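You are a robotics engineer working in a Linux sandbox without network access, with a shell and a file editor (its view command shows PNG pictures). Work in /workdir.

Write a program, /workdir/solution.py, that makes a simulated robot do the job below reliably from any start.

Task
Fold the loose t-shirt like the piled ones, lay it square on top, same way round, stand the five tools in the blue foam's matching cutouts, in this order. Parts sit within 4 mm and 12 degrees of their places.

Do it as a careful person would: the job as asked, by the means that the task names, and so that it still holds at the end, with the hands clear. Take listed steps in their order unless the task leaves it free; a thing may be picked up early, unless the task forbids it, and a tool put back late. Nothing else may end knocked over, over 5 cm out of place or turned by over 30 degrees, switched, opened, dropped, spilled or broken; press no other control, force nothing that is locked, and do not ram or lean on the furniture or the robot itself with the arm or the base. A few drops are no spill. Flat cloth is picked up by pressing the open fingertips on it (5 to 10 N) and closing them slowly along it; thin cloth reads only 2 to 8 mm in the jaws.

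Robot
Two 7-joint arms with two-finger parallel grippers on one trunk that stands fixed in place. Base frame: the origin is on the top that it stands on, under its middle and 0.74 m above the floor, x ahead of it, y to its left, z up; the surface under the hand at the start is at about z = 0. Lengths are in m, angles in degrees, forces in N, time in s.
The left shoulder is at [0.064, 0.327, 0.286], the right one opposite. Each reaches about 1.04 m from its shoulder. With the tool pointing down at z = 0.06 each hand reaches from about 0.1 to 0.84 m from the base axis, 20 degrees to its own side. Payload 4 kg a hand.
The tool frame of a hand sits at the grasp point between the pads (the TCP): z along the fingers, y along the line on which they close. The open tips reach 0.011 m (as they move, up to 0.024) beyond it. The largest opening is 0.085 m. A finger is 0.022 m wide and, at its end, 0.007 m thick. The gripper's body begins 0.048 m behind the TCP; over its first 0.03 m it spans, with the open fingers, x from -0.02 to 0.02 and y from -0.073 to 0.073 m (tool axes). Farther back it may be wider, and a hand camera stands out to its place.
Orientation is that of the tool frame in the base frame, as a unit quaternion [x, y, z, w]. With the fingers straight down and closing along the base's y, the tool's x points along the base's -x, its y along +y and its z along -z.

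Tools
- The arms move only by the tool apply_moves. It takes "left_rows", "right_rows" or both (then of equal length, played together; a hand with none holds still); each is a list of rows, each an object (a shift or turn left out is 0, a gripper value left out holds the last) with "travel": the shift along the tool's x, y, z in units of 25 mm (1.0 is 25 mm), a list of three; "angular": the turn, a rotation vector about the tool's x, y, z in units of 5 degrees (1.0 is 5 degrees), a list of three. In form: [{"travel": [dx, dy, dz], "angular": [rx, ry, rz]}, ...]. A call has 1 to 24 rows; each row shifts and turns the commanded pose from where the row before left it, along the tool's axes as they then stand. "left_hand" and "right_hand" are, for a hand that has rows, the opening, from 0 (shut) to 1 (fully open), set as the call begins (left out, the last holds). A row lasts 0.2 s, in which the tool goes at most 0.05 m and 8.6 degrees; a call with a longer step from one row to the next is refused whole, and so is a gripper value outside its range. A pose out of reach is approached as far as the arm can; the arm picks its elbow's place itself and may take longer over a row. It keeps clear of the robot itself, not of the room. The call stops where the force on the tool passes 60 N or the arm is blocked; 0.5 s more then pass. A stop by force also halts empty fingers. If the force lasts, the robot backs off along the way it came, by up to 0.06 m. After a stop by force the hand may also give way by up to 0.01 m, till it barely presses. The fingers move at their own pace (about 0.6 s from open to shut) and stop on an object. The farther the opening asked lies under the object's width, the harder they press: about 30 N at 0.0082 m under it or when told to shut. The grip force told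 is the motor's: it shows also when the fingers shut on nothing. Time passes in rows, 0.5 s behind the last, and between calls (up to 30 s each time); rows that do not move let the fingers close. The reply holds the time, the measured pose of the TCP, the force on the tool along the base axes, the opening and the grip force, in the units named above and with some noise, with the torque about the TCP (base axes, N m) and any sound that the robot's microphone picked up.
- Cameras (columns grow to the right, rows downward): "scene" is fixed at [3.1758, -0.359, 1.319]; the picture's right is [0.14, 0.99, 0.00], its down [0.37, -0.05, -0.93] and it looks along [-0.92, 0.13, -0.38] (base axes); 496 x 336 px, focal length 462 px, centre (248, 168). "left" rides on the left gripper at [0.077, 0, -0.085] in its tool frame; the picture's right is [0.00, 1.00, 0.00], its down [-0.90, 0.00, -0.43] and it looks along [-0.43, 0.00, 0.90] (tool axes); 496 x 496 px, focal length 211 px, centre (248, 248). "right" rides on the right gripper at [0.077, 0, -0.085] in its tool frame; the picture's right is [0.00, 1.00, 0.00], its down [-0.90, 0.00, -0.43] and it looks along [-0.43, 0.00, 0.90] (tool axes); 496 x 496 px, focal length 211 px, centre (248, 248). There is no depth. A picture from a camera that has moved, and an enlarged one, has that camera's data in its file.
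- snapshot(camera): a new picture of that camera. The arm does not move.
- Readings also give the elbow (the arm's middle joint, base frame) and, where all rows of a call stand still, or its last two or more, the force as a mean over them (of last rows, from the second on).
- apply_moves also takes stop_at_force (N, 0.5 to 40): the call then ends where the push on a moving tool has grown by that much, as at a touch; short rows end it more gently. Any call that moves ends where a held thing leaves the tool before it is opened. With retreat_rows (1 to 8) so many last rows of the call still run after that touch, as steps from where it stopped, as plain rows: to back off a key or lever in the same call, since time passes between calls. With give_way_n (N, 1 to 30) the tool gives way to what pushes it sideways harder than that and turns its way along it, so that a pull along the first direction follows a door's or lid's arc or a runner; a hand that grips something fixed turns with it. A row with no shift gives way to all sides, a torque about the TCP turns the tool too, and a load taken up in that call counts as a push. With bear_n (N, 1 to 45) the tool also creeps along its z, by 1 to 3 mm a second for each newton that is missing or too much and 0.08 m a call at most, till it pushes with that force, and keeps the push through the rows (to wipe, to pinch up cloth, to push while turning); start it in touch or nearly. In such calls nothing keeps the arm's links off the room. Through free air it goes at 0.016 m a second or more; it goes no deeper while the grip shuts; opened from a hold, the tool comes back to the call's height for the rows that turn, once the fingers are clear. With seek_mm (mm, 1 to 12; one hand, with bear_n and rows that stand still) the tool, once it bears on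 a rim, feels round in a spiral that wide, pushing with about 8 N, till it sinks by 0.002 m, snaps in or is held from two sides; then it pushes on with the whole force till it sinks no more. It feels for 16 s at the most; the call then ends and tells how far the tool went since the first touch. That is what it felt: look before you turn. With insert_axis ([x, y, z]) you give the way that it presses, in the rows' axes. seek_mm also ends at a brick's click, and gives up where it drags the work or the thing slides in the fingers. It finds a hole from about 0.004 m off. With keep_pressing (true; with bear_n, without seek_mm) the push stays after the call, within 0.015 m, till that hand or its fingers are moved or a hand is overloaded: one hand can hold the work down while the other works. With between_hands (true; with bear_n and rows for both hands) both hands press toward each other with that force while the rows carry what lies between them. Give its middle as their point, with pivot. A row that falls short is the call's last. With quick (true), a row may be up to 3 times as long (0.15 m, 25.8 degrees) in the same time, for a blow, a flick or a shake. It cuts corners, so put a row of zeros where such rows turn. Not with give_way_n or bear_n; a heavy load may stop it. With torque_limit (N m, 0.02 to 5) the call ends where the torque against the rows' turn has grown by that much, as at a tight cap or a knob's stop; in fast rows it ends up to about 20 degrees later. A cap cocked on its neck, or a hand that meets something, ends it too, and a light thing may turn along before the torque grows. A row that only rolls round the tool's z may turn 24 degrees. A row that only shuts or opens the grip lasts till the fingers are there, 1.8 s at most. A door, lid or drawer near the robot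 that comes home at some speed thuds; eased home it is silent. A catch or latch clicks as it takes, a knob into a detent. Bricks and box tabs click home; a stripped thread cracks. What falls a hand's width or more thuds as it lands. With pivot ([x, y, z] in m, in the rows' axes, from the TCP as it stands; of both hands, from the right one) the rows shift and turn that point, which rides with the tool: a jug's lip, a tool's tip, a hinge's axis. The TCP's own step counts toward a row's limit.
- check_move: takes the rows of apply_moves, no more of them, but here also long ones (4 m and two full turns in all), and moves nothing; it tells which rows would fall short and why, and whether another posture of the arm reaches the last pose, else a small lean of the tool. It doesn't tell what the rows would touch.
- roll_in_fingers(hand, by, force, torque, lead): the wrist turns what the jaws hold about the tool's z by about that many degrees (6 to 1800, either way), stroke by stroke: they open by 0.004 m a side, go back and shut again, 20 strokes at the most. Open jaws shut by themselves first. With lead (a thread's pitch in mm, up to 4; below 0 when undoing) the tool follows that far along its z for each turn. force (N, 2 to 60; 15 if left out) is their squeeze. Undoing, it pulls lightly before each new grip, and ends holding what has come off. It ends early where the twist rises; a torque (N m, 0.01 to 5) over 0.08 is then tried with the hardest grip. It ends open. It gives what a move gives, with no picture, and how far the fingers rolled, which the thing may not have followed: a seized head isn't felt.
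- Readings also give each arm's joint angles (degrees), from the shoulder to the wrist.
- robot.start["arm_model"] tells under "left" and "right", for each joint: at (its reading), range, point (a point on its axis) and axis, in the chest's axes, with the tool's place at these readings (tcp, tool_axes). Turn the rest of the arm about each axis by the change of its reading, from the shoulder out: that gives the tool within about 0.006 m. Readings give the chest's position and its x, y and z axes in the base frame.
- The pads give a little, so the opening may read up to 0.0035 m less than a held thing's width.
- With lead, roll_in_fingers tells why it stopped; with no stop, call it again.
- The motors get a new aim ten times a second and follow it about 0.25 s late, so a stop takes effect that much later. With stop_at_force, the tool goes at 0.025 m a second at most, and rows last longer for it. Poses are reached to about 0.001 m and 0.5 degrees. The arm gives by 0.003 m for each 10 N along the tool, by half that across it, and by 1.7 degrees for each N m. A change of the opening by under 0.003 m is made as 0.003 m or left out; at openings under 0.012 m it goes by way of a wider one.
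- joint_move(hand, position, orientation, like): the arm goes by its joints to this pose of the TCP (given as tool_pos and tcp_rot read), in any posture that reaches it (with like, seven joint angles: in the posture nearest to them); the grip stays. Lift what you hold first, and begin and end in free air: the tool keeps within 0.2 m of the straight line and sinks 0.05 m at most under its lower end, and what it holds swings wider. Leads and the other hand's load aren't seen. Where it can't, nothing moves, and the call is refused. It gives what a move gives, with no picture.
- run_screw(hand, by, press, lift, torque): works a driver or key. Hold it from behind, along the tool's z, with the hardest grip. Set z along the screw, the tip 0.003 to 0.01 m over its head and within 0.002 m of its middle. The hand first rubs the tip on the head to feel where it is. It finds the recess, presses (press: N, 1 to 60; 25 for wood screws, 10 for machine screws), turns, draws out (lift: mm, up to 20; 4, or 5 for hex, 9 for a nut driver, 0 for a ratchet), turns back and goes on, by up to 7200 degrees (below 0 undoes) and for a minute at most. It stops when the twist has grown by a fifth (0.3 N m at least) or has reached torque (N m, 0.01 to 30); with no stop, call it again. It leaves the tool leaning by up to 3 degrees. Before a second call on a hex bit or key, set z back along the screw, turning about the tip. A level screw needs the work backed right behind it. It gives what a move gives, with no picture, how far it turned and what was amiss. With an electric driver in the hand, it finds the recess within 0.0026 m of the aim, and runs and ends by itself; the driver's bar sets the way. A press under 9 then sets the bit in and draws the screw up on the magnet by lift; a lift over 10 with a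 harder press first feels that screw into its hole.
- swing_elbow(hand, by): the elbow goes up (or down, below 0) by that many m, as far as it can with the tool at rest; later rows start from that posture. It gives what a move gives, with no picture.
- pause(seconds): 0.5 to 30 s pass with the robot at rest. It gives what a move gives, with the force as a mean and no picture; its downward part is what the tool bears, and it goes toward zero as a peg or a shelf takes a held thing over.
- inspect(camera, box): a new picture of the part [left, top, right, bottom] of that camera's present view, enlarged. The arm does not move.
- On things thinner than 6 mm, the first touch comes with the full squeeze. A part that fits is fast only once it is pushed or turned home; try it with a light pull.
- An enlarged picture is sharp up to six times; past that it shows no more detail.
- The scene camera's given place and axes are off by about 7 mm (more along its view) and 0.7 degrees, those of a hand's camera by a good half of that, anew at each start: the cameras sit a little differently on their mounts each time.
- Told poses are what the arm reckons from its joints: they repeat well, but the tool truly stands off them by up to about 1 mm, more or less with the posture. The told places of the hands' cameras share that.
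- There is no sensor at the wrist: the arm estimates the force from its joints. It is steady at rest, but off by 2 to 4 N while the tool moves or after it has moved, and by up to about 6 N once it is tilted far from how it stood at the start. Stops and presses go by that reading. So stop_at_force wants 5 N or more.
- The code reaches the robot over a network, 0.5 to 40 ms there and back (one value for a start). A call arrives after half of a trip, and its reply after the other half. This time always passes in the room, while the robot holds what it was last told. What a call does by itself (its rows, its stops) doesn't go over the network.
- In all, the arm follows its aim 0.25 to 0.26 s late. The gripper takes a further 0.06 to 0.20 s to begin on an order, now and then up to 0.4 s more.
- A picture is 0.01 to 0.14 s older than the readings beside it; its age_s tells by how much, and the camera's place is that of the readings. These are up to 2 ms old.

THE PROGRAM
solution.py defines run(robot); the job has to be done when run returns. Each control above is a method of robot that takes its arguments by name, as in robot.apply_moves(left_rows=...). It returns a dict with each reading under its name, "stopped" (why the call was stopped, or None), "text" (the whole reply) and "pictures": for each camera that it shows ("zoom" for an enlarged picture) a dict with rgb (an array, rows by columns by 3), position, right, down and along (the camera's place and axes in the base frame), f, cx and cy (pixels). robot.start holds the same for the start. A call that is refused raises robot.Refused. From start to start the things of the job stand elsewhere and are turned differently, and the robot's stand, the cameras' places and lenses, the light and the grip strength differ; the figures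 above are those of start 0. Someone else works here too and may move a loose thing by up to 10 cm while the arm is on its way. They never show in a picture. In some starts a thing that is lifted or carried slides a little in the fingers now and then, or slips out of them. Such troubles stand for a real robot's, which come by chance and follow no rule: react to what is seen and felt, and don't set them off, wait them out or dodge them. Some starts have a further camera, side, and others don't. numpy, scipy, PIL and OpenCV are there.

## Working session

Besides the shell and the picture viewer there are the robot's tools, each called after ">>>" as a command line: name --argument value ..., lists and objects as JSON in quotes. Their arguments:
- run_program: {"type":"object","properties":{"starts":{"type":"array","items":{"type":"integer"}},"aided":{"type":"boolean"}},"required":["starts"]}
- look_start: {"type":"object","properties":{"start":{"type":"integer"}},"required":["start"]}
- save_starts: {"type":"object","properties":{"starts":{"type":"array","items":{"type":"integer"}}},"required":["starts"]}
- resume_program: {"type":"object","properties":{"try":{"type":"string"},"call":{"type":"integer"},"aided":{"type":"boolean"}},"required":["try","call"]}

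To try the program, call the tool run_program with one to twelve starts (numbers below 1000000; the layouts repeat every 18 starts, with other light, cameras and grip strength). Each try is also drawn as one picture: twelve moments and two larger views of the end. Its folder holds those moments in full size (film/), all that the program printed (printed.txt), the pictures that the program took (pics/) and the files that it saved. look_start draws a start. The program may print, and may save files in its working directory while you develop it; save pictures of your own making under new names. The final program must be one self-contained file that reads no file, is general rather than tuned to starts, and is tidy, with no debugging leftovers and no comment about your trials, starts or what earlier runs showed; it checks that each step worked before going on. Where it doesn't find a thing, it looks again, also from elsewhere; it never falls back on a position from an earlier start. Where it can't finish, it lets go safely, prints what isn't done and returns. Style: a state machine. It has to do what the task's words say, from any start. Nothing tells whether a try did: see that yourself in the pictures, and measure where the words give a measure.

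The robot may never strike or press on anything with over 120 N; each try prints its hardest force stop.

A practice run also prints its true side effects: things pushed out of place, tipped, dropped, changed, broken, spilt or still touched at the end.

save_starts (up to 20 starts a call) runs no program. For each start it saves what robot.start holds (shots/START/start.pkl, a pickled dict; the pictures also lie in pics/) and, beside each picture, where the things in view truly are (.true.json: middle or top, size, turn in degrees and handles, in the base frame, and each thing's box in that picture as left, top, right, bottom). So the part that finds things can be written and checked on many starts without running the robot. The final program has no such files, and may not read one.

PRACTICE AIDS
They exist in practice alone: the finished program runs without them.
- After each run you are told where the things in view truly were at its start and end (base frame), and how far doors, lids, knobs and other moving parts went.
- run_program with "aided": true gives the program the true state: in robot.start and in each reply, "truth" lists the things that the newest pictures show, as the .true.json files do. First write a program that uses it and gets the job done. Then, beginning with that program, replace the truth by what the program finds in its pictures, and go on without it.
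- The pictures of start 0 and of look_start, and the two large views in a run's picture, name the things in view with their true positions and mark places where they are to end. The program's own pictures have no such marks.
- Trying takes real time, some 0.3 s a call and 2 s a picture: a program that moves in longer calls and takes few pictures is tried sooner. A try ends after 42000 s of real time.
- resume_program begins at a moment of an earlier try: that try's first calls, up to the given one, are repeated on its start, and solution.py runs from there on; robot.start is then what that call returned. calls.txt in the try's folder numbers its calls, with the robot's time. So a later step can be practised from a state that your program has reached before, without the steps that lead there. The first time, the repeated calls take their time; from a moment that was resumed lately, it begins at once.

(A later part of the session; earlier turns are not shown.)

```bash
cd /workdir; cat dev/lib0.py
```

```text
import time, pickle
import numpy as np, cv2
from scipy.spatial.transform import Rotation as Rot, Slerp
np.set_printoptions(precision=4, suppress=True, linewidth=160)
DOWN = np.diag([-1., 1., -1.])
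def Rz(d): return Rot.from_euler('z', d, degrees=True).as_matrix()
def Ry(d): return Rot.from_euler('y', d, degrees=True).as_matrix()
def Rx(d): return Rot.from_euler('x', d, degrees=True).as_matrix()
def down(yaw=0.): return Rz(yaw) @ DOWN
def A(*v): return np.array(v, float)
class Bot:
    def __init__(s, robot):
        s.r = robot; s.last = robot.start; s.n = 0; s.t0=time.time(); s.truth=None
    def pos(s, h): return np.array(s.last[h + '_tool_pos'], float)
    def rot(s, h): return Rot.from_quat(s.last[h + '_tcp_rot']).as_matrix()
    def gap(s, h): return s.last[h + '_finger_gap']
    def force(s, h): return np.array(s.last[h + '_contact_force'])
    def note(s, rep, tag=''):
        if 'left_tool_pos' in rep: s.last = rep
        s.n += 1
        if rep.get('truth'): s.truth = rep['truth']
        if rep.get('stopped'): log('  STOPPED', tag, rep['stopped'])
        return rep
    def show(s, tag=''):
        L=s.last
        print(f"[{s.n}] {tag} t={L['t']} real={time.time()-s.t0:.0f}")
        for h in ('left','right'):
            print('    ',h[0],s.pos(h),'gap',s.gap(h),'F',s.force(h),'gf',L[h+'_gripper_force'],'q',L[h+'_joint angles'])
    def rows(s, h, poses):
        p, R = s.pos(h), s.rot(h); out = []
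        for q, Q in poses:
            out.append({'travel': (R.T @ (q - p) / .025).tolist(),
                        'angular': (Rot.from_matrix(R.T @ Q).as_rotvec(degrees=True) / 5).tolist()})
            p, R = q, Q
        return out
    def path(s, way, step=.04, turn=8., hands=None, hold=0, **kw):
        """way: list of dict hand->(pos,R or None)"""
        hs = sorted({h for w in way for h in w})
        cur = {h: (s.pos(h), s.rot(h)) for h in hs}; P = {h: [] for h in hs}
        for w in way:
            tgt = {}
            for h in hs:
                g = w.get(h, cur[h]); tgt[h] = (cur[h][0] if g[0] is None else np.array(g[0], float), cur[h][1] if g[1] is None else g[1])
            st=w.get('step',step) if False else step
            n = max(1, *[int(np.ceil(max(np.linalg.norm(tgt[h][0] - cur[h][0]) / st, np.degrees(Rot.from_matrix(cur[h][1].T @ tgt[h][1]).magnitude()) / turn)-1e-6)) for h in hs])
            for h in hs:
                rv = Rot.from_matrix(cur[h][1].T @ tgt[h][1]).as_rotvec()
                for k in range(1, n + 1):
                    P[h].append((cur[h][0] + (tgt[h][0] - cur[h][0]) * k / n, cur[h][1] @ Rot.from_rotvec(rv * k / n).as_matrix()))
            cur = tgt
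        for h in hs: P[h] += [P[h][-1]] * hold
        N = len(P[hs[0]])
        for i in range(0, N, 24):
            a = {h + '_rows': s.rows(h, P[h][i:i + 24]) for h in hs}
            if hands and i == 0: a.update({h + '_hand': v for h, v in hands.items()})
            rep = s.note(s.r.apply_moves(**a, **kw))
            if rep.get('stopped'): break
        return rep
    def go(s, left=None, right=None, **kw):
        return s.path([{h: v for h, v in (('left', left), ('right', right)) if v is not None}], **kw)
    def grip(s, n=1, **kw):
        hs = {h: kw.pop(h) for h in ('left', 'right') if h in kw}
        a = {h + '_rows': [{'travel': [0, 0, 0]}] * n for h in hs}; a.update({h + '_hand': v for h, v in hs.items()})
        return s.note(s.r.apply_moves(**a, **kw))
    def snap(s, cam, name=None):
        rep = s.note(s.r.snapshot(camera=cam)); p = rep['pictures'][cam]
        if name: save(name, p)
        return p
    def zoom(s, cam, box, name=None):
        rep = s.note(s.r.inspect(camera=cam, box=[int(b) for b in box])); p = rep['pictures']['zoom']
        if name: save(name, p)
        return p
    def shirt(s):
        for t in s.truth or []:
            if t['name']=='crew t-shirt': open('log.txt','a').write('SHIRT '+str({k:v for k,v in t.items() if k not in('box','name')})+'\n')
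def save(name, p):
    pickle.dump({k:p[k] for k in p}, open(name + '.pkl', 'wb')); cv2.imwrite(name + '.png', np.asarray(p['rgb'])[..., ::-1])

SH = {'left': A(.06, .33, .286), 'right': A(.06, -.33, .286)}
def az(h, p): return np.degrees(np.arctan2(p[1]-SH[h][1], p[0]-SH[h][0]))
def out(a, tilt=0., roll=0.):
    """tool leaning outward along azimuth a; roll 0: camera on the outer (upper) side"""
    return Rz(a) @ Ry(-tilt) @ Rz(180+roll) @ DOWN
class Arm:
    def __init__(s, m):
        s.at=np.array(m['at']); s.pt=np.array(m['point'])+A(0,0,.2858); s.ax=np.array(m['axis']); s.ax/=np.linalg.norm(s.ax,axis=1)[:,None]
        s.tcp=np.array(m['tcp'])+A(0,0,.2858); s.R=np.array(m['tool_axes']).T; s.rng=np.array(m['range'])
    def fk(s,q):
        R=np.eye(3); t=np.zeros(3); P=[];X=[]
        for i in range(7):
            p=R@s.pt[i]+t; a=R@s.ax[i]; P.append(p); X.append(a)
            Q=Rot.from_rotvec(a*np.radians(q[i]-s.at[i])).as_matrix()
            R=Q@R; t=Q@(t-p)+p
        return R@s.tcp+t, R@s.R, np.array(P), np.array(X)
    def ik(s,p,R,q0,lock3=True):
        q=np.array(q0,float)
        for it in range(60):
            c,C,P,X=s.fk(q)
            e=np.r_[p-c,.3*Rot.from_matrix(R@C.T).as_rotvec()]
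            if np.linalg.norm(e)<2e-4: break
            J=np.vstack([np.cross(X,c-P).T,.3*X.T])
            if lock3: J[:,2]=0
            d=np.degrees(J.T@np.linalg.solve(J@J.T+1e-4*np.eye(6),e))
            q+=d*min(1,20/abs(d).max())
            q[[0,2,4,6]]=(q[[0,2,4,6]]+180)%360-180
            q=np.clip(q,s.rng[:,0],s.rng[:,1])
        return q,np.linalg.norm(e)
def posture(b,h,p,R):
    if not hasattr(b,'arm'): b.arm={k:Arm(v) for k,v in b.r.start['arm_model'].items()} if 'arm_model' in b.r.start else {k:Arm(v) for k,v in MODEL.items()}
    sg=-1 if h=='left' else 1
    w=p-.31*R[:,2]
    best=None
    for q7 in (0,120,-120):
        q,e=b.arm[h].ik(p,R,[sg*az(h,w),25,0,85,0,60,q7])
        if best is None or e<best[1]-1e-3: best=q,e
    return best
def jm(b,h,p,R):
    q,e=posture(b,h,p,R)
    if e>.003: log('  IK err',h,e,q)
    return b.note(b.r.joint_move(hand=h,position=list(map(float,p)),orientation=Rot.from_matrix(R).as_quat().tolist(),like=q.tolist()))
def look(b,h,c,a=None,tilt=25.5,roll=0):
    """camera at c"""
    R=out(az(h,c) if a is None else a,tilt,roll)
    return jm(b,h,np.array(c)-R@A(.077,0,-.085),R)
MODEL={'left': {'at': [-44.31, 5.64, 23.38, 97.2, -2.31, 77.55, -111.95], 'range': [[-175.0, 175.0], [-126.0, 126.0], [-175.0, 175.0], [2.0, 145.0], [-175.0, 175.0], [-117.0, 117.0], [-175.0, 175.0]], 'point': [[0.06, 0.33, -0.1283], [0.0562, 0.3338, 0.0], [0.0666, 0.3528, 0.2094], [0.0873, 0.3649, 0.4185], [0.1691, 0.5513, 0.3736], [0.2079, 0.6472, 0.351], [0.2083, 0.6474, 0.1835]], 'axis': [[0.0, 0.0, -1.0], [-0.6986, 0.7155, 0.0], [0.0703, 0.0686, 0.9952], [-0.9238, 0.3809, 0.039], [0.3646, 0.9062, -0.2141], [-0.9278, 0.3732, -0.0005], [0.001, 0.0012, -1.0]], 'slides': [False, False, False, False, False, False, False], 'tcp': [0.2084, 0.6475, 0.0415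], 'tool_axes': [[-1.0, -0.0006, -0.001], [-0.0006, 1.0, 0.0012], [0.001, 0.0012, -1.0]]}, 'right': {'at': [31.53, 29.88, -9.96, 78.53, 5.16, 72.05, 138.24], 'range': [[-175.0, 175.0], [-126.0, 126.0], [-175.0, 175.0], [2.0, 145.0], [-175.0, 175.0], [-117.0, 117.0], [-175.0, 175.0]], 'point': [[0.06, -0.33, -0.1283], [0.0628, -0.3346, 0.0], [0.1555, -0.2852, 0.1824], [0.2407, -0.2255, 0.3654], [0.3844, -0.0885, 0.3016], [0.4594, -0.0212, 0.2689], [0.4592, -0.0211, 0.1015]], 'axis': [[0.0, 0.0, 1.0], [-0.523, 0.8524, 0.0], [-0.4247, -0.2606, -0.867], [-0.6429, 0.7611, 0.0862], [-0.7091, -0.634, 0.3086], [-0.6664, 0.7456, 0.0006], [0.0007, -0.0002, 1.0]], 'slides': [False, False, False, False, False, False, False], 'tcp': [0.4591, -0.021, -0.0406], 'tool_axes': [[-1.0, -0.0006, 0.0007], [-0.0006, 1.0, 0.0002], [-0.0007, 0.0002, -1.0]]}}
def tip(g): return .011+np.sqrt(.05706**2-(.0375-(.085-g)/2)**2)-.043
def proj(p,X):
    d=np.asarray(X,float)-p['position']; z=d@p['along']
    return np.stack([p['cx']+p['f']*(d@p['right'])/z,p['cy']+p['f']*(d@p['down'])/z],-1)
CAM={}
def watch(b,name,c=(.4,.25,.15),r=.6,cam='scene'):
    if cam not in CAM:
        CAM[cam]=b.r.start.get('pictures',{}).get(cam) or b.snap(cam)
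    p=CAM[cam]
    if not 1<p['position'][0]<4: return
    u=proj(p,c); k=p['f']*r/np.linalg.norm(np.array(c)-p['position']); H,W=p['rgb'].shape[:2]
    b.zoom(cam,[max(0,u[0]-k),max(0,u[1]-k*.68),min(W,u[0]+k),min(H,u[1]+k*.68)],name); b.shirt()
def still(b,hs,n,**kw):
    a={h+'_rows':[{'travel':[0,0,0]}]*n for h in hs}
    return b.note(b.r.apply_moves(**a,**kw))

L1,L2,L3=.4208,.3143,.3095
def nrm(v): return v/np.linalg.norm(v)
def U(a): return A(np.cos(np.radians(a)),np.sin(np.radians(a)),0)
TILTS=np.arange(-40,90.1,.25)
def lean(h,p,reach=L3+.024):
    """least outward lean with which the fingertip gets to p"""
    r=np.hypot(*(p-SH[h])[:2]); t=np.radians(TILTS)
    wr=r-reach*np.sin(t); wz=p[2]+reach*np.cos(t)-.286; d=np.hypot(wr,wz)
    q4=np.degrees(np.arccos(np.clip((d*d-L1*L1-L2*L2)/(2*L1*L2),-1,1)))
    fore=np.degrees(np.arctan2(wr,wz)+np.arccos(np.clip((d*d+L2*L2-L1*L1)/(2*d*L2),-1,1)))
    q6=180-TILTS-fore
    bad=np.maximum(0,d-.705)*500+np.maximum(0,q4-138)+np.maximum(0,abs(q6)-106)+np.maximum(0,.0-wr)*100
    return TILTS[np.argmin(bad*20+abs(TILTS))]
def tool(h,p,c,lv=None):
    """fingertip at p, camera toward azimuth c; lv: lean vector in degrees (xy) or None for the least one -> TCP pose"""
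    if lv is None: lv=lean(h,p)*U(az(h,p))
    R=Rot.from_rotvec(A(lv[1],-lv[0],0),degrees=True).as_matrix()@Rz(c+180)@DOWN
    return p-.024*R[:,2],R
def tipof(b,h): return b.pos(h)+.024*b.rot(h)[:,2]
def state(b,h):
    R=b.rot(h); z=R[:,2]; t=np.degrees(np.arccos(np.clip(-z[2],-1,1))); lv=A(z[0],z[1],0); lv=lv/max(1e-9,np.linalg.norm(lv))*t
    X=Rot.from_rotvec(A(lv[1],-lv[0],0),degrees=True).as_matrix().T@R[:,0]; p=tipof(b,h)
    c=np.degrees(np.arctan2(X[1],X[0])); a=az(h,p); c=a+(c-a+180)%360-180
    return p,c,lv
def plan(start,way,step,turn=8.):
    """way: list of {hand:(tip, c[, lean])}; 'step' key optional"""
    hs=sorted({h for w in way for h in w if h!='step'}); cur={h:start[h] for h in hs}; P={h:[] for h in hs}
    for w in way:
        tg={}
        for h in hs:
            g=w.get(h)
            if g is None: tg[h]=cur[h]+(False,) ; continue
            p=np.array(g[0],float); c=cur[h][1] if g[1] is None else g[1]; auto=len(g)<3 or g[2] is None
            tg[h]=(p,c,lean(h,p)*U(az(h,p)) if auto else np.array(g[2],float),auto)
        def at(h,s):
            p0,c0,l0=cur[h]; p1,c1,l1,auto=tg[h]; p=p0+(p1-p0)*s
            if auto: lv=lean(h,p)*U(az(h,p))+(1-s)*(l0-lean(h,p0)*U(az(h,p0)))
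            else: lv=l0+(l1-l0)*s
            return tool(h,p,c0+(c1-c0)*s,lv)
        S=np.linspace(0,1,41); cost=np.zeros(40)
        for h in hs:
            Q=[at(h,s) for s in S]
            cost=np.maximum(cost,[max(np.linalg.norm(a[0]-c[0])/w.get('step',step),np.degrees(Rot.from_matrix(a[1].T@c[1]).magnitude())/turn) for a,c in zip(Q,Q[1:])])
        cum=np.r_[0,np.cumsum(cost+1e-9)]; n=max(1,int(np.ceil(cum[-1]-1e-3)))
        for s in np.interp(np.arange(1,n+1)/n*cum[-1],cum,S):
            for h in hs: P[h].append(at(h,s))
        cur={h:tg[h][:3] for h in hs}
    return P
def run_way(b,way,step=.04,hands=None,hold=0,tag='',**kw):
    P=plan({h:state(b,h) for h in('left','right')},way,step,7.5); hs=list(P)
    for h in hs: P[h]+=[P[h][-1]]*hold
    N=len(P[hs[0]])
    for i in range(0,N,24):
        a={h+'_rows':b.rows(h,P[h][i:i+24]) for h in hs}
        if hands and i==0: a.update({h+'_hand':v for h,v in hands.items()})
        rep=b.note(b.r.apply_moves(**a,**kw),tag)
        if rep.get('stopped'): break
        e={h:np.linalg.norm(b.pos(h)-P[h][min(N,i+24)-1][0]) for h in hs}
        if max(e.values())>.015: log('  SHORT',tag,e,rep['text'][:300]); brief(b,'short'); b.short=getattr(b,'short',0)+1; assert max(e.values())<.04,'short '+tag
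    return rep
def brief(b,tag):
    print(f"[{b.n}] {tag} t={b.last['t']} real={time.time()-b.t0:.0f}",*[f"| {h[0]} {tipof(b,h).round(3)} g{b.gap(h)*1000:.1f} F{b.force(h)} gf{b.last[h+'_gripper_force']} q{np.round(b.last[h+'_joint angles']).astype(int)}" for h in('left','right')],flush=True,file=open('log.txt','a'))
def near_roll(h,p,c,period=180,prefer=0):
    a=az(h,p); return a+prefer+(c-a-prefer+period/2)%period-period/2
def things(b,name): return [t for t in b.truth if t['name']==name]
def shirt(b): return things(b,'crew t-shirt')[0]
def pinch(b,T,mode='bear',op=.5,z=.007,force=7):
    hs=list(T)
    run_way(b,[{h:(A(*T[h][0][:2],.07),)+tuple(T[h][1:]) for h in hs},{**{h:(A(*T[h][0][:2],z),)+tuple(T[h][1:]) for h in hs},'step':.025}],step=.048,hands={h:op for h in hs},tag='approach')
    still(b,hs,4,bear_n=force); brief(b,'bear')
    if mode=='bear': still(b,hs,2,bear_n=force,**{h+'_hand':0 for h in hs})
    else: still(b,hs,2,**{h+'_hand':0 for h in hs})
    brief(b,'shut')
def stretch(b,f=6,d=.05):
    pl,pr=tipof(b,'left'),tipof(b,'right'); u=nrm((pl-pr)*A(1,1,0))
    b.go(left=(b.pos('left')+u*d,None),right=(b.pos('right')-u*d,None),step=.005,stop_at_force=f); brief(b,'stretch')
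    return np.linalg.norm(tipof(b,'left')-tipof(b,'right'))
def survey(b,name):
    run_way(b,[{'left':(A(.45,.32,.38),0),'right':(A(.45,-.12,.38),0)}],step=.048,hands={'left':1,'right':1},tag='survey')
    b.snap('left',name+'l'); b.snap('right',name+'r'); b.shirt(); brief(b,name)
def move_tool(b,h,t,dest,c_to):
    for k in range(4):
        p=A(*t['centre'][:2],0); cc=lambda t,p: near_roll(h,p,t['yaw'] if t['size'][0]>t['size'][1]+.002 else 0)
        if np.linalg.norm(p-dest)<.02 or t.get('tilt',0)>30: return
        run_way(b,[{h:(A(*tipof(b,h)[:2],.17),None)},{h:(p+A(0,0,.17),cc(t,p))}],step=.048); b.snap(h); t=(things(b,t['name']) or [t])[0]
        p=A(*t['centre'][:2],0); H=t['size'][2]; w=t['size'][1]; c=cc(t,p); zt=min(H-.016,.028) if H>.04 else .012
        run_way(b,[{h:(p+A(0,0,.16),c)},{h:(p+A(0,0,zt),c)}],step=.048,hands={h:min(1,(w+.025)/.085)}); b.grip(**{h:0})
        if b.gap(h)>w-.012:
            c2=near_roll(h,dest,c_to) if h=='right' else c_to
            r=run_way(b,[{h:(p+A(0,0,.115),c)},{h:(dest+A(0,0,.115),c2)},{h:(dest+A(0,0,zt+.02),c2)},{h:(dest+A(0,0,zt+.0005),c2),'step':.01}],step=.048)
        b.grip(**{h:min(1,(w+.015)/.085)})
        run_way(b,[{h:(A(*tipof(b,h)[:2],.17),None)}],step=.048); b.snap(h); t=(things(b,t['name']) or [t])[0]
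def prepare(b):
    T={t['name']:t for t in b.r.start['truth']}
    jm(b,'left',*tool('left',A(.42,.55,.3),30)); jm(b,'right',*tool('right',A(.42,-.15,.3),20))
    b.snap('left','il'); T.update({t['name']:t for t in b.truth}); b.snap('right','ir'); T.update({t['name']:t for t in b.truth})
    for n,x in sorted(zip(['earplug jar','pocket tape','pocket level'],[.33,.42,.53]),key=lambda a:T[a[0]]['centre'][1]):
        move_tool(b,'right',T[n],A(x,-.36,0),0)
    for n,y in zip(['lockout padlock','penlight'],[.95,.87]):
        if T[n]['centre'][1]<.64: move_tool(b,'left',T[n],A(.53,y-.04,0)+A(-.0,0,0),0) if False else move_tool(b,'left',T[n],A(-.05,y-.05,0),90)
    p=A(.40,-.105,0)
    run_way(b,[{'right':(p+A(0,0,.15),0)},{'right':(p+A(0,0,-.006),0)},{'right':(p+A(-.2,0,-.006),0),'step':.02},{'right':(p+A(-.19,0,.15),0)}],step=.048,hands={'right':1})
    brief(b,'prepared'); return T

def rectify(p,x0,x1,y0,y1,res,z):
    xs=np.arange(x0,x1,res); ys=np.arange(y0,y1,res)
    X=np.stack(np.broadcast_arrays(xs[:,None],ys[None,:],z),-1); uv=(proj(p,X)-.5).astype(np.float32)
    return cv2.remap(np.asarray(p['rgb']).astype(np.float32),uv[...,0],uv[...,1],cv2.INTER_LINEAR),xs,ys
def cloth(p,x0,x1,y0,y1,z=.005):
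    f,xs,ys=rectify(p,x0,x1,y0,y1,.001,z); f=cv2.GaussianBlur(f,(0,0),1.5)+4
    g=(f[...,0]-f[...,1])/(f[...,0]+f[...,1]); t,_=cv2.threshold(np.clip(g*500,0,255).astype(np.uint8),0,1,cv2.THRESH_OTSU)
    m=((g*500>t*.9)&(f[...,0]>60)).astype(np.uint8); m=cv2.morphologyEx(m,cv2.MORPH_CLOSE,np.ones((5,5)))
    n,lb,st,_=cv2.connectedComponentsWithStats(m); return lb==1+np.argmax(st[1:,4]),xs,ys
def span_x(p,y,x0=.2,x1=.64):
    m,xs,ys=cloth(p,x0,x1,y-.1,y+.1); k=np.nonzero(m[:,90:110].mean(1)>.5)[0]; return xs[k[0]],xs[k[-1]]
def log(*a): print(*a,file=open('log.txt','a'),flush=True)
```

```bash
cd /workdir; cat dev/e7.py
```

```text
import json
HS=('left','right'); X,Y,Z=np.eye(3)
def both(C,v,w,z,c):
    c=c if isinstance(c,tuple) else (c,c)
    return {'left':(C+v*w/2+A(0,0,z),c[0]),'right':(C-v*w/2+A(0,0,z),c[1])}
def shot(b,h,name,box=None):
    p=b.zoom(h,box,name) if box is not None else b.snap(h,name); json.dump({'truth':b.truth,'pos':b.pos(h).tolist(),'rot':b.rot(h).tolist(),'gap':b.gap(h)},open(name+'.json','w')); return p
def look2(b,name,y=.1,x=.40,rise=True):
    up=[{h:(tipof(b,h)+A(0,0,.09),None) for h in HS}] if rise else []
    run_way(b,up+[{'left':(A(x,y+.16,.30),0),'right':(A(x,y-.16,.30),0)}],step=.048,tag='survey')
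    P=shot(b,'left',name+'l'),shot(b,'right',name+'r'); b.shirt(); brief(b,name); return P
def line(C,w,pts,c): return [both(A(x,C,0),U(90),w,z,c) for x,z in pts]
def prepare(b):
    T={t['name']:t for t in b.r.start['truth']}
    jm(b,'left',*tool('left',A(.42,.55,.3),30)); jm(b,'right',*tool('right',A(.42,-.15,.3),20))
    shot(b,'left','il'); T.update({t['name']:t for t in b.truth}); shot(b,'right','ir'); T.update({t['name']:t for t in b.truth})
    for n,x in sorted(zip(['earplug jar','pocket tape','pocket level'],[.33,.42,.53]),key=lambda a:T[a[0]]['centre'][1]):
        move_tool(b,'right',T[n],A(x,-.36,0),0)
    for n,y in zip(['lockout padlock','penlight'],[.53,.605]): move_tool(b,'left',T[n],A(-.09,y,0),0)
    p=A(.40,-.105,0)
    run_way(b,[{'right':(p+A(0,0,.15),0)},{'right':(p+A(0,0,-.006),0)},{'right':(p+A(-.2,0,-.006),0),'step':.02},{'right':(p+A(-.19,0,.15),0)},{'left':(A(.25,.6,.2),30)}],step=.048,hands={'right':1})
    brief(b,'prepared'); return T

from scipy.optimize import least_squares
def take(b,T,op=.042,F=7,mode='B'):
    z=.008-(.024-tip(op))
    run_way(b,[{h:(T[h][0]+A(0,0,.06),)+T[h][1:] for h in T},{**{h:(T[h][0]+A(0,0,z),)+T[h][1:] for h in T},'step':.025}],step=.048,hands={h:min(1,op/.085) for h in T},tag='approach')
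    still(b,T,5,bear_n=F); brief(b,'bear')
    if mode=='A': still(b,T,1,bear_n=F,**{h+'_hand':.013/.085 for h in T}); brief(b,'shut first')
    still(b,T,1,bear_n=F,**{h+'_hand':0 for h in T}); brief(b,'shut')
    for k in range(3):
        weak=[h for h in T if b.last[h+'_gripper_force']<15]
        if not weak: break
        if mode=='C' and k==0: b.go(**{h:(b.pos(h)+A(0,0,.003),None) for h in weak}); brief(b,'shut eased'); weak=[h for h in T if b.last[h+'_gripper_force']<15]
        if not weak: break
        kw={'bear_n':4} if mode=='D' else {}
        still(b,weak,1,**kw,**{h+'_hand':max(.0125,b.gap(h)+.004)/.085 for h in weak}); brief(b,'shut open'); still(b,weak,1,**kw,**{h+'_hand':0 for h in weak}); brief(b,'shut again')
    return {h:tipof(b,h)*A(1,1,0) for h in T}
def held(b,tag):
    brief(b,tag); assert min(b.gap(h) for h in HS)>.0012,'lost at '+tag
NECK=np.array([[0,.015],[.04,.011],[.073,0],[.085,.018],[.198,.057]])
def collar(p):
    m,xs,ys=cloth(p,.2,.56,-.26,.28,.003); ok=m.any(0); E=np.stack([xs[m.argmax(0)],ys],1)[ok]
    def res(v):
        d=(E-v[:2])@Rz(v[2])[:2,:2]; return np.where(abs(d[:,1])<.18,d[:,0]-np.interp(abs(d[:,1]),*NECK.T),0)
    r=min((least_squares(res,[E[:,0].min(),y,0],x_scale=[.01,.01,3],loss='soft_l1',f_scale=.003) for y in np.arange(-.06,.08,.02)),key=lambda r:r.cost)
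    log('collar',r.x,np.sqrt((r.fun**2).sum()/360)); return r.x
HALF=A(.18,.139); GYR=.015; HEAVY=.02
def arc(P,phi,kap,L):
    a=kap*L; ch=L*np.sinc(a/2/np.pi); d=P[...,2]+phi+a/2
    return np.stack([P[...,0]+ch*np.cos(d),P[...,1]+ch*np.sin(d),P[...,2]+a],-1)
def wrap(a): return (a+np.pi)%(2*np.pi)-np.pi
def shift(P,d): return np.stack([P[...,0]+d*np.cos(P[...,2]),P[...,1]+d*np.sin(P[...,2]),P[...,2]],-1)
def contact(P,edge,s):
    P=shift(P,-HEAVY); n=P[...,2]+edge*np.pi/2; depth=HALF[edge%2]
    return np.stack([P[...,0]-depth*np.cos(n)-s*np.sin(n),P[...,1]-depth*np.sin(n)+s*np.cos(n)],-1),n
def push_for(P,phi,kap,L,tilt,ymin):
    edge=np.round(phi/(np.pi/2)).astype(int)%4; n=edge*np.pi/2; slant=wrap(phi-n)
    line=-(kap*GYR+(HALF[edge%2]+HEAVY*np.cos(n))*np.sin(slant))/np.cos(slant)-HEAVY*np.sin(n); room=HALF[1-edge%2]-.06; s=np.clip(line,-room,room)
    bad=(abs(slant)>np.radians(14))|(abs(line-s)>.022); cost=.12+L+.8*slant**2+2*abs(line-s)+.004*kap**2*L
    for f in np.linspace(0,1,6):
        Q=arc(P,phi,kap,L*f); tp,n=contact(Q,edge,s); Q=shift(Q,-HEAVY); c,sn=abs(np.cos(Q[:,2])),abs(np.sin(Q[:,2]))
        wr=tp-(.02+.32*np.sin(np.radians(tilt)))*np.stack([np.cos(n),np.sin(n)],-1); r=np.hypot(*(wr-SH['left'][:2]).T)
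        bad|=(r<.24)|(r>.70)|(wr[:,0]<-.06)|(tp[:,1]<ymin)|(np.hypot(*(tp-A(-.09,.56)).T)<.13)
        if f:
            d=SH['left'][:2]-Q[:,:2]; lx=abs(d[:,0]*np.cos(Q[:,2])+d[:,1]*np.sin(Q[:,2])); ly=abs(-d[:,0]*np.sin(Q[:,2])+d[:,1]*np.cos(Q[:,2]))
            bad|=(np.hypot(np.maximum(0,lx-HALF[0]),np.maximum(0,ly-HALF[1]))<.08)|(Q[:,0]>.48)|(Q[:,1]>.83)|(Q[:,0]-c*HALF[0]-sn*HALF[1]<-.05)|(Q[:,1]-sn*HALF[0]-c*HALF[1]<ymin)
    return (edge,s,phi,kap,L),np.where(bad,np.inf,cost)
def plan_push(start,goal,slack,tilt,ymin,N=30000):
    rng=np.random.default_rng(0); best=(np.inf,None)
    for free in range(3):
        P=np.tile(shift(start,HEAVY),(N,1)); cost=np.zeros(N); arcs=[]
        for k in range(free):
            a,c=push_for(P,np.radians(90*rng.integers(0,4,N)+rng.uniform(-14,14,N)),rng.uniform(-7,7,N),rng.uniform(.02,.35,N),tilt,ymin); arcs.append(a); cost+=c; P=arc(P,*a[2:])
        off=rng.uniform(-1,1,(N,3)); d=shift(goal+off*slack,HEAVY)-P; t=wrap(d[:,2]); L=np.hypot(d[:,0],d[:,1])/np.sinc(t/2/np.pi)
        a,c=push_for(P,np.arctan2(d[:,1],d[:,0])-P[:,2]-t/2,t/L,L,tilt,ymin); arcs.append(a); cost+=c+.04*(off**2).sum(1); i=np.argmin(cost)
        if cost[i]<best[0]: best=cost[i],[tuple(v[i] for v in a) for a in arcs]
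    return best[1]
def slab(b,name):
    shot(b,'left',name); S=sorted(things(b,'folded crew t-shirt'),key=lambda t:-t['centre'][2]); log(name,[(t['centre'],t['yaw']) for t in S]); return S
def pile_pose(t,near): return A(*t['centre'][:2],near+wrap(2*(np.radians(t['yaw']-90)-near))/2)
def push_pile(b,P,goal,slack,tilt,ymin,tag):
    for k in range(5):
        go=tool('left',A(P[0]+.0,P[1]-.02,.33),0)
        if k==0: jm(b,'left',*go); b.grip(left=1)
        else: run_way(b,[{'left':(A(P[0],P[1]-.02,.33),0)}],step=.048)
        S=slab(b,f'{tag}{k}'); P=pile_pose(S[0],P[2])
        if (abs(P-goal)<slack*1.4).all(): break
        arcs=plan_push(P,goal,slack,tilt,ymin); log('plan',P,arcs and np.round(arcs,3).tolist())
        if not arcs: break
        e,s,phi,kap,L=arcs[0]; P=shift(P,HEAVY); tp,n=contact(P,e,s); n0=np.degrees(n); mid,nm=contact(arc(P,phi,kap,L/2),e,s)
        c0=near_roll('left',A(*mid,0),np.degrees(nm))-np.degrees(nm)+n0
        def at(Q,back=0.,z=0.):
            tp,n=contact(Q,e,s); u=U(np.degrees(n)); t=np.radians(tilt)
            return {'left':(A(*tp,0)-u*(back+.011*np.cos(t))+Z*(z+.003+.011*np.sin(t))+.013*(u*np.sin(t)-Z*np.cos(t)),c0+np.degrees(n)-n0,u*tilt)}
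        run_way(b,[at(P,.025,.12),at(P,.025,.03),{**at(P,.025),'step':.015},{**at(P),'step':.0125}],step=.048,tag='push in')
        m=int(np.ceil(L/.04)); Q=arc(P,phi,kap,L)
        run_way(b,[at(arc(P,phi,kap,L*(i+1)/m)) for i in range(m)]+[at(Q,.02),{**at(Q,.02,.12),'step':.045}],step=.03,tag='push'); brief(b,'pushed'); P=shift(Q,-HEAVY); log('expected',P)
    return P
# drop, half width, end lean, overshoot, hidden hem, grip mode, return tilt
VAR={0:(.055,.195,0,0,.015,'B',0),1:(.055,.195,25,0,.015,'C',15),3:(.04,.185,0,0,.005,'A',0),4:(.055,.205,0,.015,.015,'D',15),7:(.07,.195,25,.015,.025,'B',0),13:(.055,.185,0,0,.025,'C',15),14:(.04,.205,25,0,.005,'A',0),43:(.055,.215,0,0,.015,'D',15),9:(.07,.195,0,.015,.005,'A',15),187:(.055,.2,0,0,.015,'C',0)}
def run(robot):
    try: job(robot)
    except Exception as e:
        import traceback; log(traceback.format_exc()); print('failed',repr(e)[:80])
def job(robot):
    b=Bot(robot); V=VAR[KEYS[tuple(np.round(robot.start['left_tool_pos'],3))]]; drop,hw,tl,ov,hid,gm,rt=V; log('VAR',V)
    T=prepare(b); home=pile_pose(T['folded crew t-shirt'],0); S=T['crew t-shirt']; cr,cl=np.array(S['own_corners'][:2])*A(1,1,0); v=nrm(cl-cr); u=A(v[1],-v[0],0); c0=np.degrees(np.arctan2(u[1],u[0]))
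    jm(b,'left',*tool('left',A(.44,.42,.3),0)); jm(b,'right',*tool('right',A(.44,.1,.3),0)); shot(b,'left','s0l'); shot(b,'right','s0r')
    pl=cl-v*.012-u*.018; pr=cr+v*.012-u*.012
    run_way(b,[{'left':(A(*pl[:2],.16),c0),'right':(A(*pr[:2],.16),c0)}],step=.048)
    take(b,{'left':(pl,c0),'right':(pr,c0)},mode=gm); M=(pl+pr)/2
    def low(pts):
        W=line(.01,.429,[p[:2] for p in pts],0)
        return [{**w,'right':(w['right'][0]-Z*drop*p[2],0)} for w,p in zip(W,pts)]
    run_way(b,[both(M,v,.37,.06,c0),both(A(.48,.11,0),Y,.41,.28,0)]+low([(.38,.49,.7),(.275,.705,1)]),step=.048,hold=2,tag='lift'); held(b,'hang'); watch(b,'h1',(.3,.05,.35),.7)
    run_way(b,low([(.285,.675,1),(.485,.55,1),(.605,.37,1),(.50,.25,1),(.60,.13,.7),(.54,.05,0)]),step=.04,tag='drape'); held(b,'laid'); b.grip(left=1,right=1); P=look2(b,'s1',.0); watch(b,'w1',(.4,0,.05),.42)
    K=[collar(p) for p in P]; c=(-180,180); dep=np.interp(hw,[.085,.3],[.018,.092])+.018
    G=[A(*k[:2],0)+U(k[2])*dep+U(k[2]+90)*hw*sg for k,sg in zip(K,(1,-1))]; th=np.mean([k[2] for k in K]); c1=(c[0]+max(th,0),c[1]+min(th,0))
    for h,g,a in zip(HS,G,c1): jm(b,h,*tool(h,g+Z*.15,a))
    G=take(b,{h:(g,a) for h,g,a in zip(HS,G,c1)},mode=gm); w=np.linalg.norm(G['left']-G['right']); M=(G['left']+G['right'])/2; yc=-.015
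    run_way(b,[both(M+X*.02,U(90+th),w,.15,c)]+line(yc,w,[(.31,.40),(.23,.635)],c),step=.048,hold=2,tag='lift2'); held(b,'hang2'); watch(b,'h2',(.3,0,.35),.7)
    run_way(b,line(yc,w,[(.25,.59),(.46,.485),(.60,.285),(.45,.15)],c),step=.042,tag='drape2'); held(b,'mid'); P=shot(b,'left','m2l'),shot(b,'right','m2r'); b.shirt()
    hl,hr=[span_x(p,yc+sg*.117,.2,.42)[0] for p,sg in zip(P,(1,-1))]; log('hem',hl,hr); hx=(hl+hr)/2
    xe=np.clip(hx-hid+dep-.029,.24,.33); sk=np.clip((hl-hr)/.234,-.06,.06)*w/2
    def end(x,z): return {h:(A(x+sg*sk,yc+sg*w/2,z),a)+((-X*tl,) if tl else ()) for h,sg,a in zip(HS,(1,-1),c)}
    run_way(b,[end(xe-ov,.045),end(xe,.012)] if ov else [end(xe,.012)],step=.04); watch(b,'d2',(.35,0,.05),.35); b.grip(left=.5,right=.5)
    run_way(b,[{h:(tipof(b,h)+A(0,0,.12),None) for h in HS}],step=.045)
    for h,sg in zip(HS,(1,-1)): jm(b,h,*tool(h,A(.4,yc+sg*.16,.3),0))
    b.grip(left=1,right=1); P=look2(b,'s2',yc,rise=False); watch(b,'w2',(.4,0,.05),.42)
    ya=shirt(b)['neck'][1]-.117; x0,x1=span_x(P[1],ya); log('span',x0,x1); assert x1-x0>.28 and x1<.61,'bad half fold'
    jm(b,'right',*tool('right',A(.45,-.2,.25),175))
    W=push_pile(b,home,A(.425,.47,np.radians(-87)),A(.015,.012,np.radians(5)),0,.265,'pa')
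    xn=max(x0+.018,hr+.014); c=(0,175)
    jm(b,'left',*tool('left',A(xn,ya+.05,.2),c[0]))
    G=take(b,{'left':(A(xn,ya,0),c[0]),'right':(A(x1-.018,ya,0),c[1])},.06,10,gm); shot(b,'left','p3l'); shot(b,'right','p3r')
    M=(G['left']+G['right'])/2; w=np.linalg.norm(G['left']-G['right'])+.003; th=np.degrees(W[2]); d=U(th); n=U(th+90); C=A(*W[:2],0)+d*(.176-.022-w/2)
    cc=lambda a:(c[0]+a,c[1]+a); on=lambda a,z:both(C+n*a,-d,w,z,cc(th)); log('drape',C,w,th)
    run_way(b,[both(M,-X,w,.1,c),both(M+Y*.04,U(135),w,.27,cc(-45)),both(A(.36,.04,0),-d,w,.45,cc(th)),both(A(.3,.17,0),-d,w,.59,cc(th))],step=.045,tag='lift3'); held(b,'lift3')
    run_way(b,[on(-.13,.59)],step=.04,hold=2); brief(b,'hang3'); watch(b,'h3',(.3,.45,.33),.6)
    run_way(b,[on(-.10,.555),on(.163,.32),on(-.115,.054)],step=.04); brief(b,'draped'); watch(b,'d3',(.4,.47,.05),.35)
    b.grip(left=.4,right=.4); run_way(b,[{h:(tipof(b,h)+A(0,0,.12),None) for h in HS},{'right':(A(.42,.1,.25),60)},{'right':(A(.42,-.25,.25),10)}],step=.048); watch(b,'w3',(.4,.47,.05),.3)
    push_pile(b,W,home,A(.01,.01,np.radians(4)),rt,.1,'pb'); watch(b,'w4',(.25,.74,.05),.3)
def dry(f):
    global collar,shirt,span_x,slab,push_pile
    shirt=lambda b: {'own_corners':[[.24,-.21,0],[.24,.27,0]],'neck':[.255,0,0]}
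    span_x=lambda p,y,*a:(.245,.57) if not a else (.26,.4)
    collar=lambda p:A(.3,0,2)
    global pile_pose
    pp=pile_pose; last=[None]; orig=push_pile
    def slab_(b,name):
        import inspect; P=inspect.currentframe().f_back.f_locals['P']; return [{'centre':[P[0],P[1],.03],'yaw':np.degrees(P[2])+90}]
    slab=slab_
```

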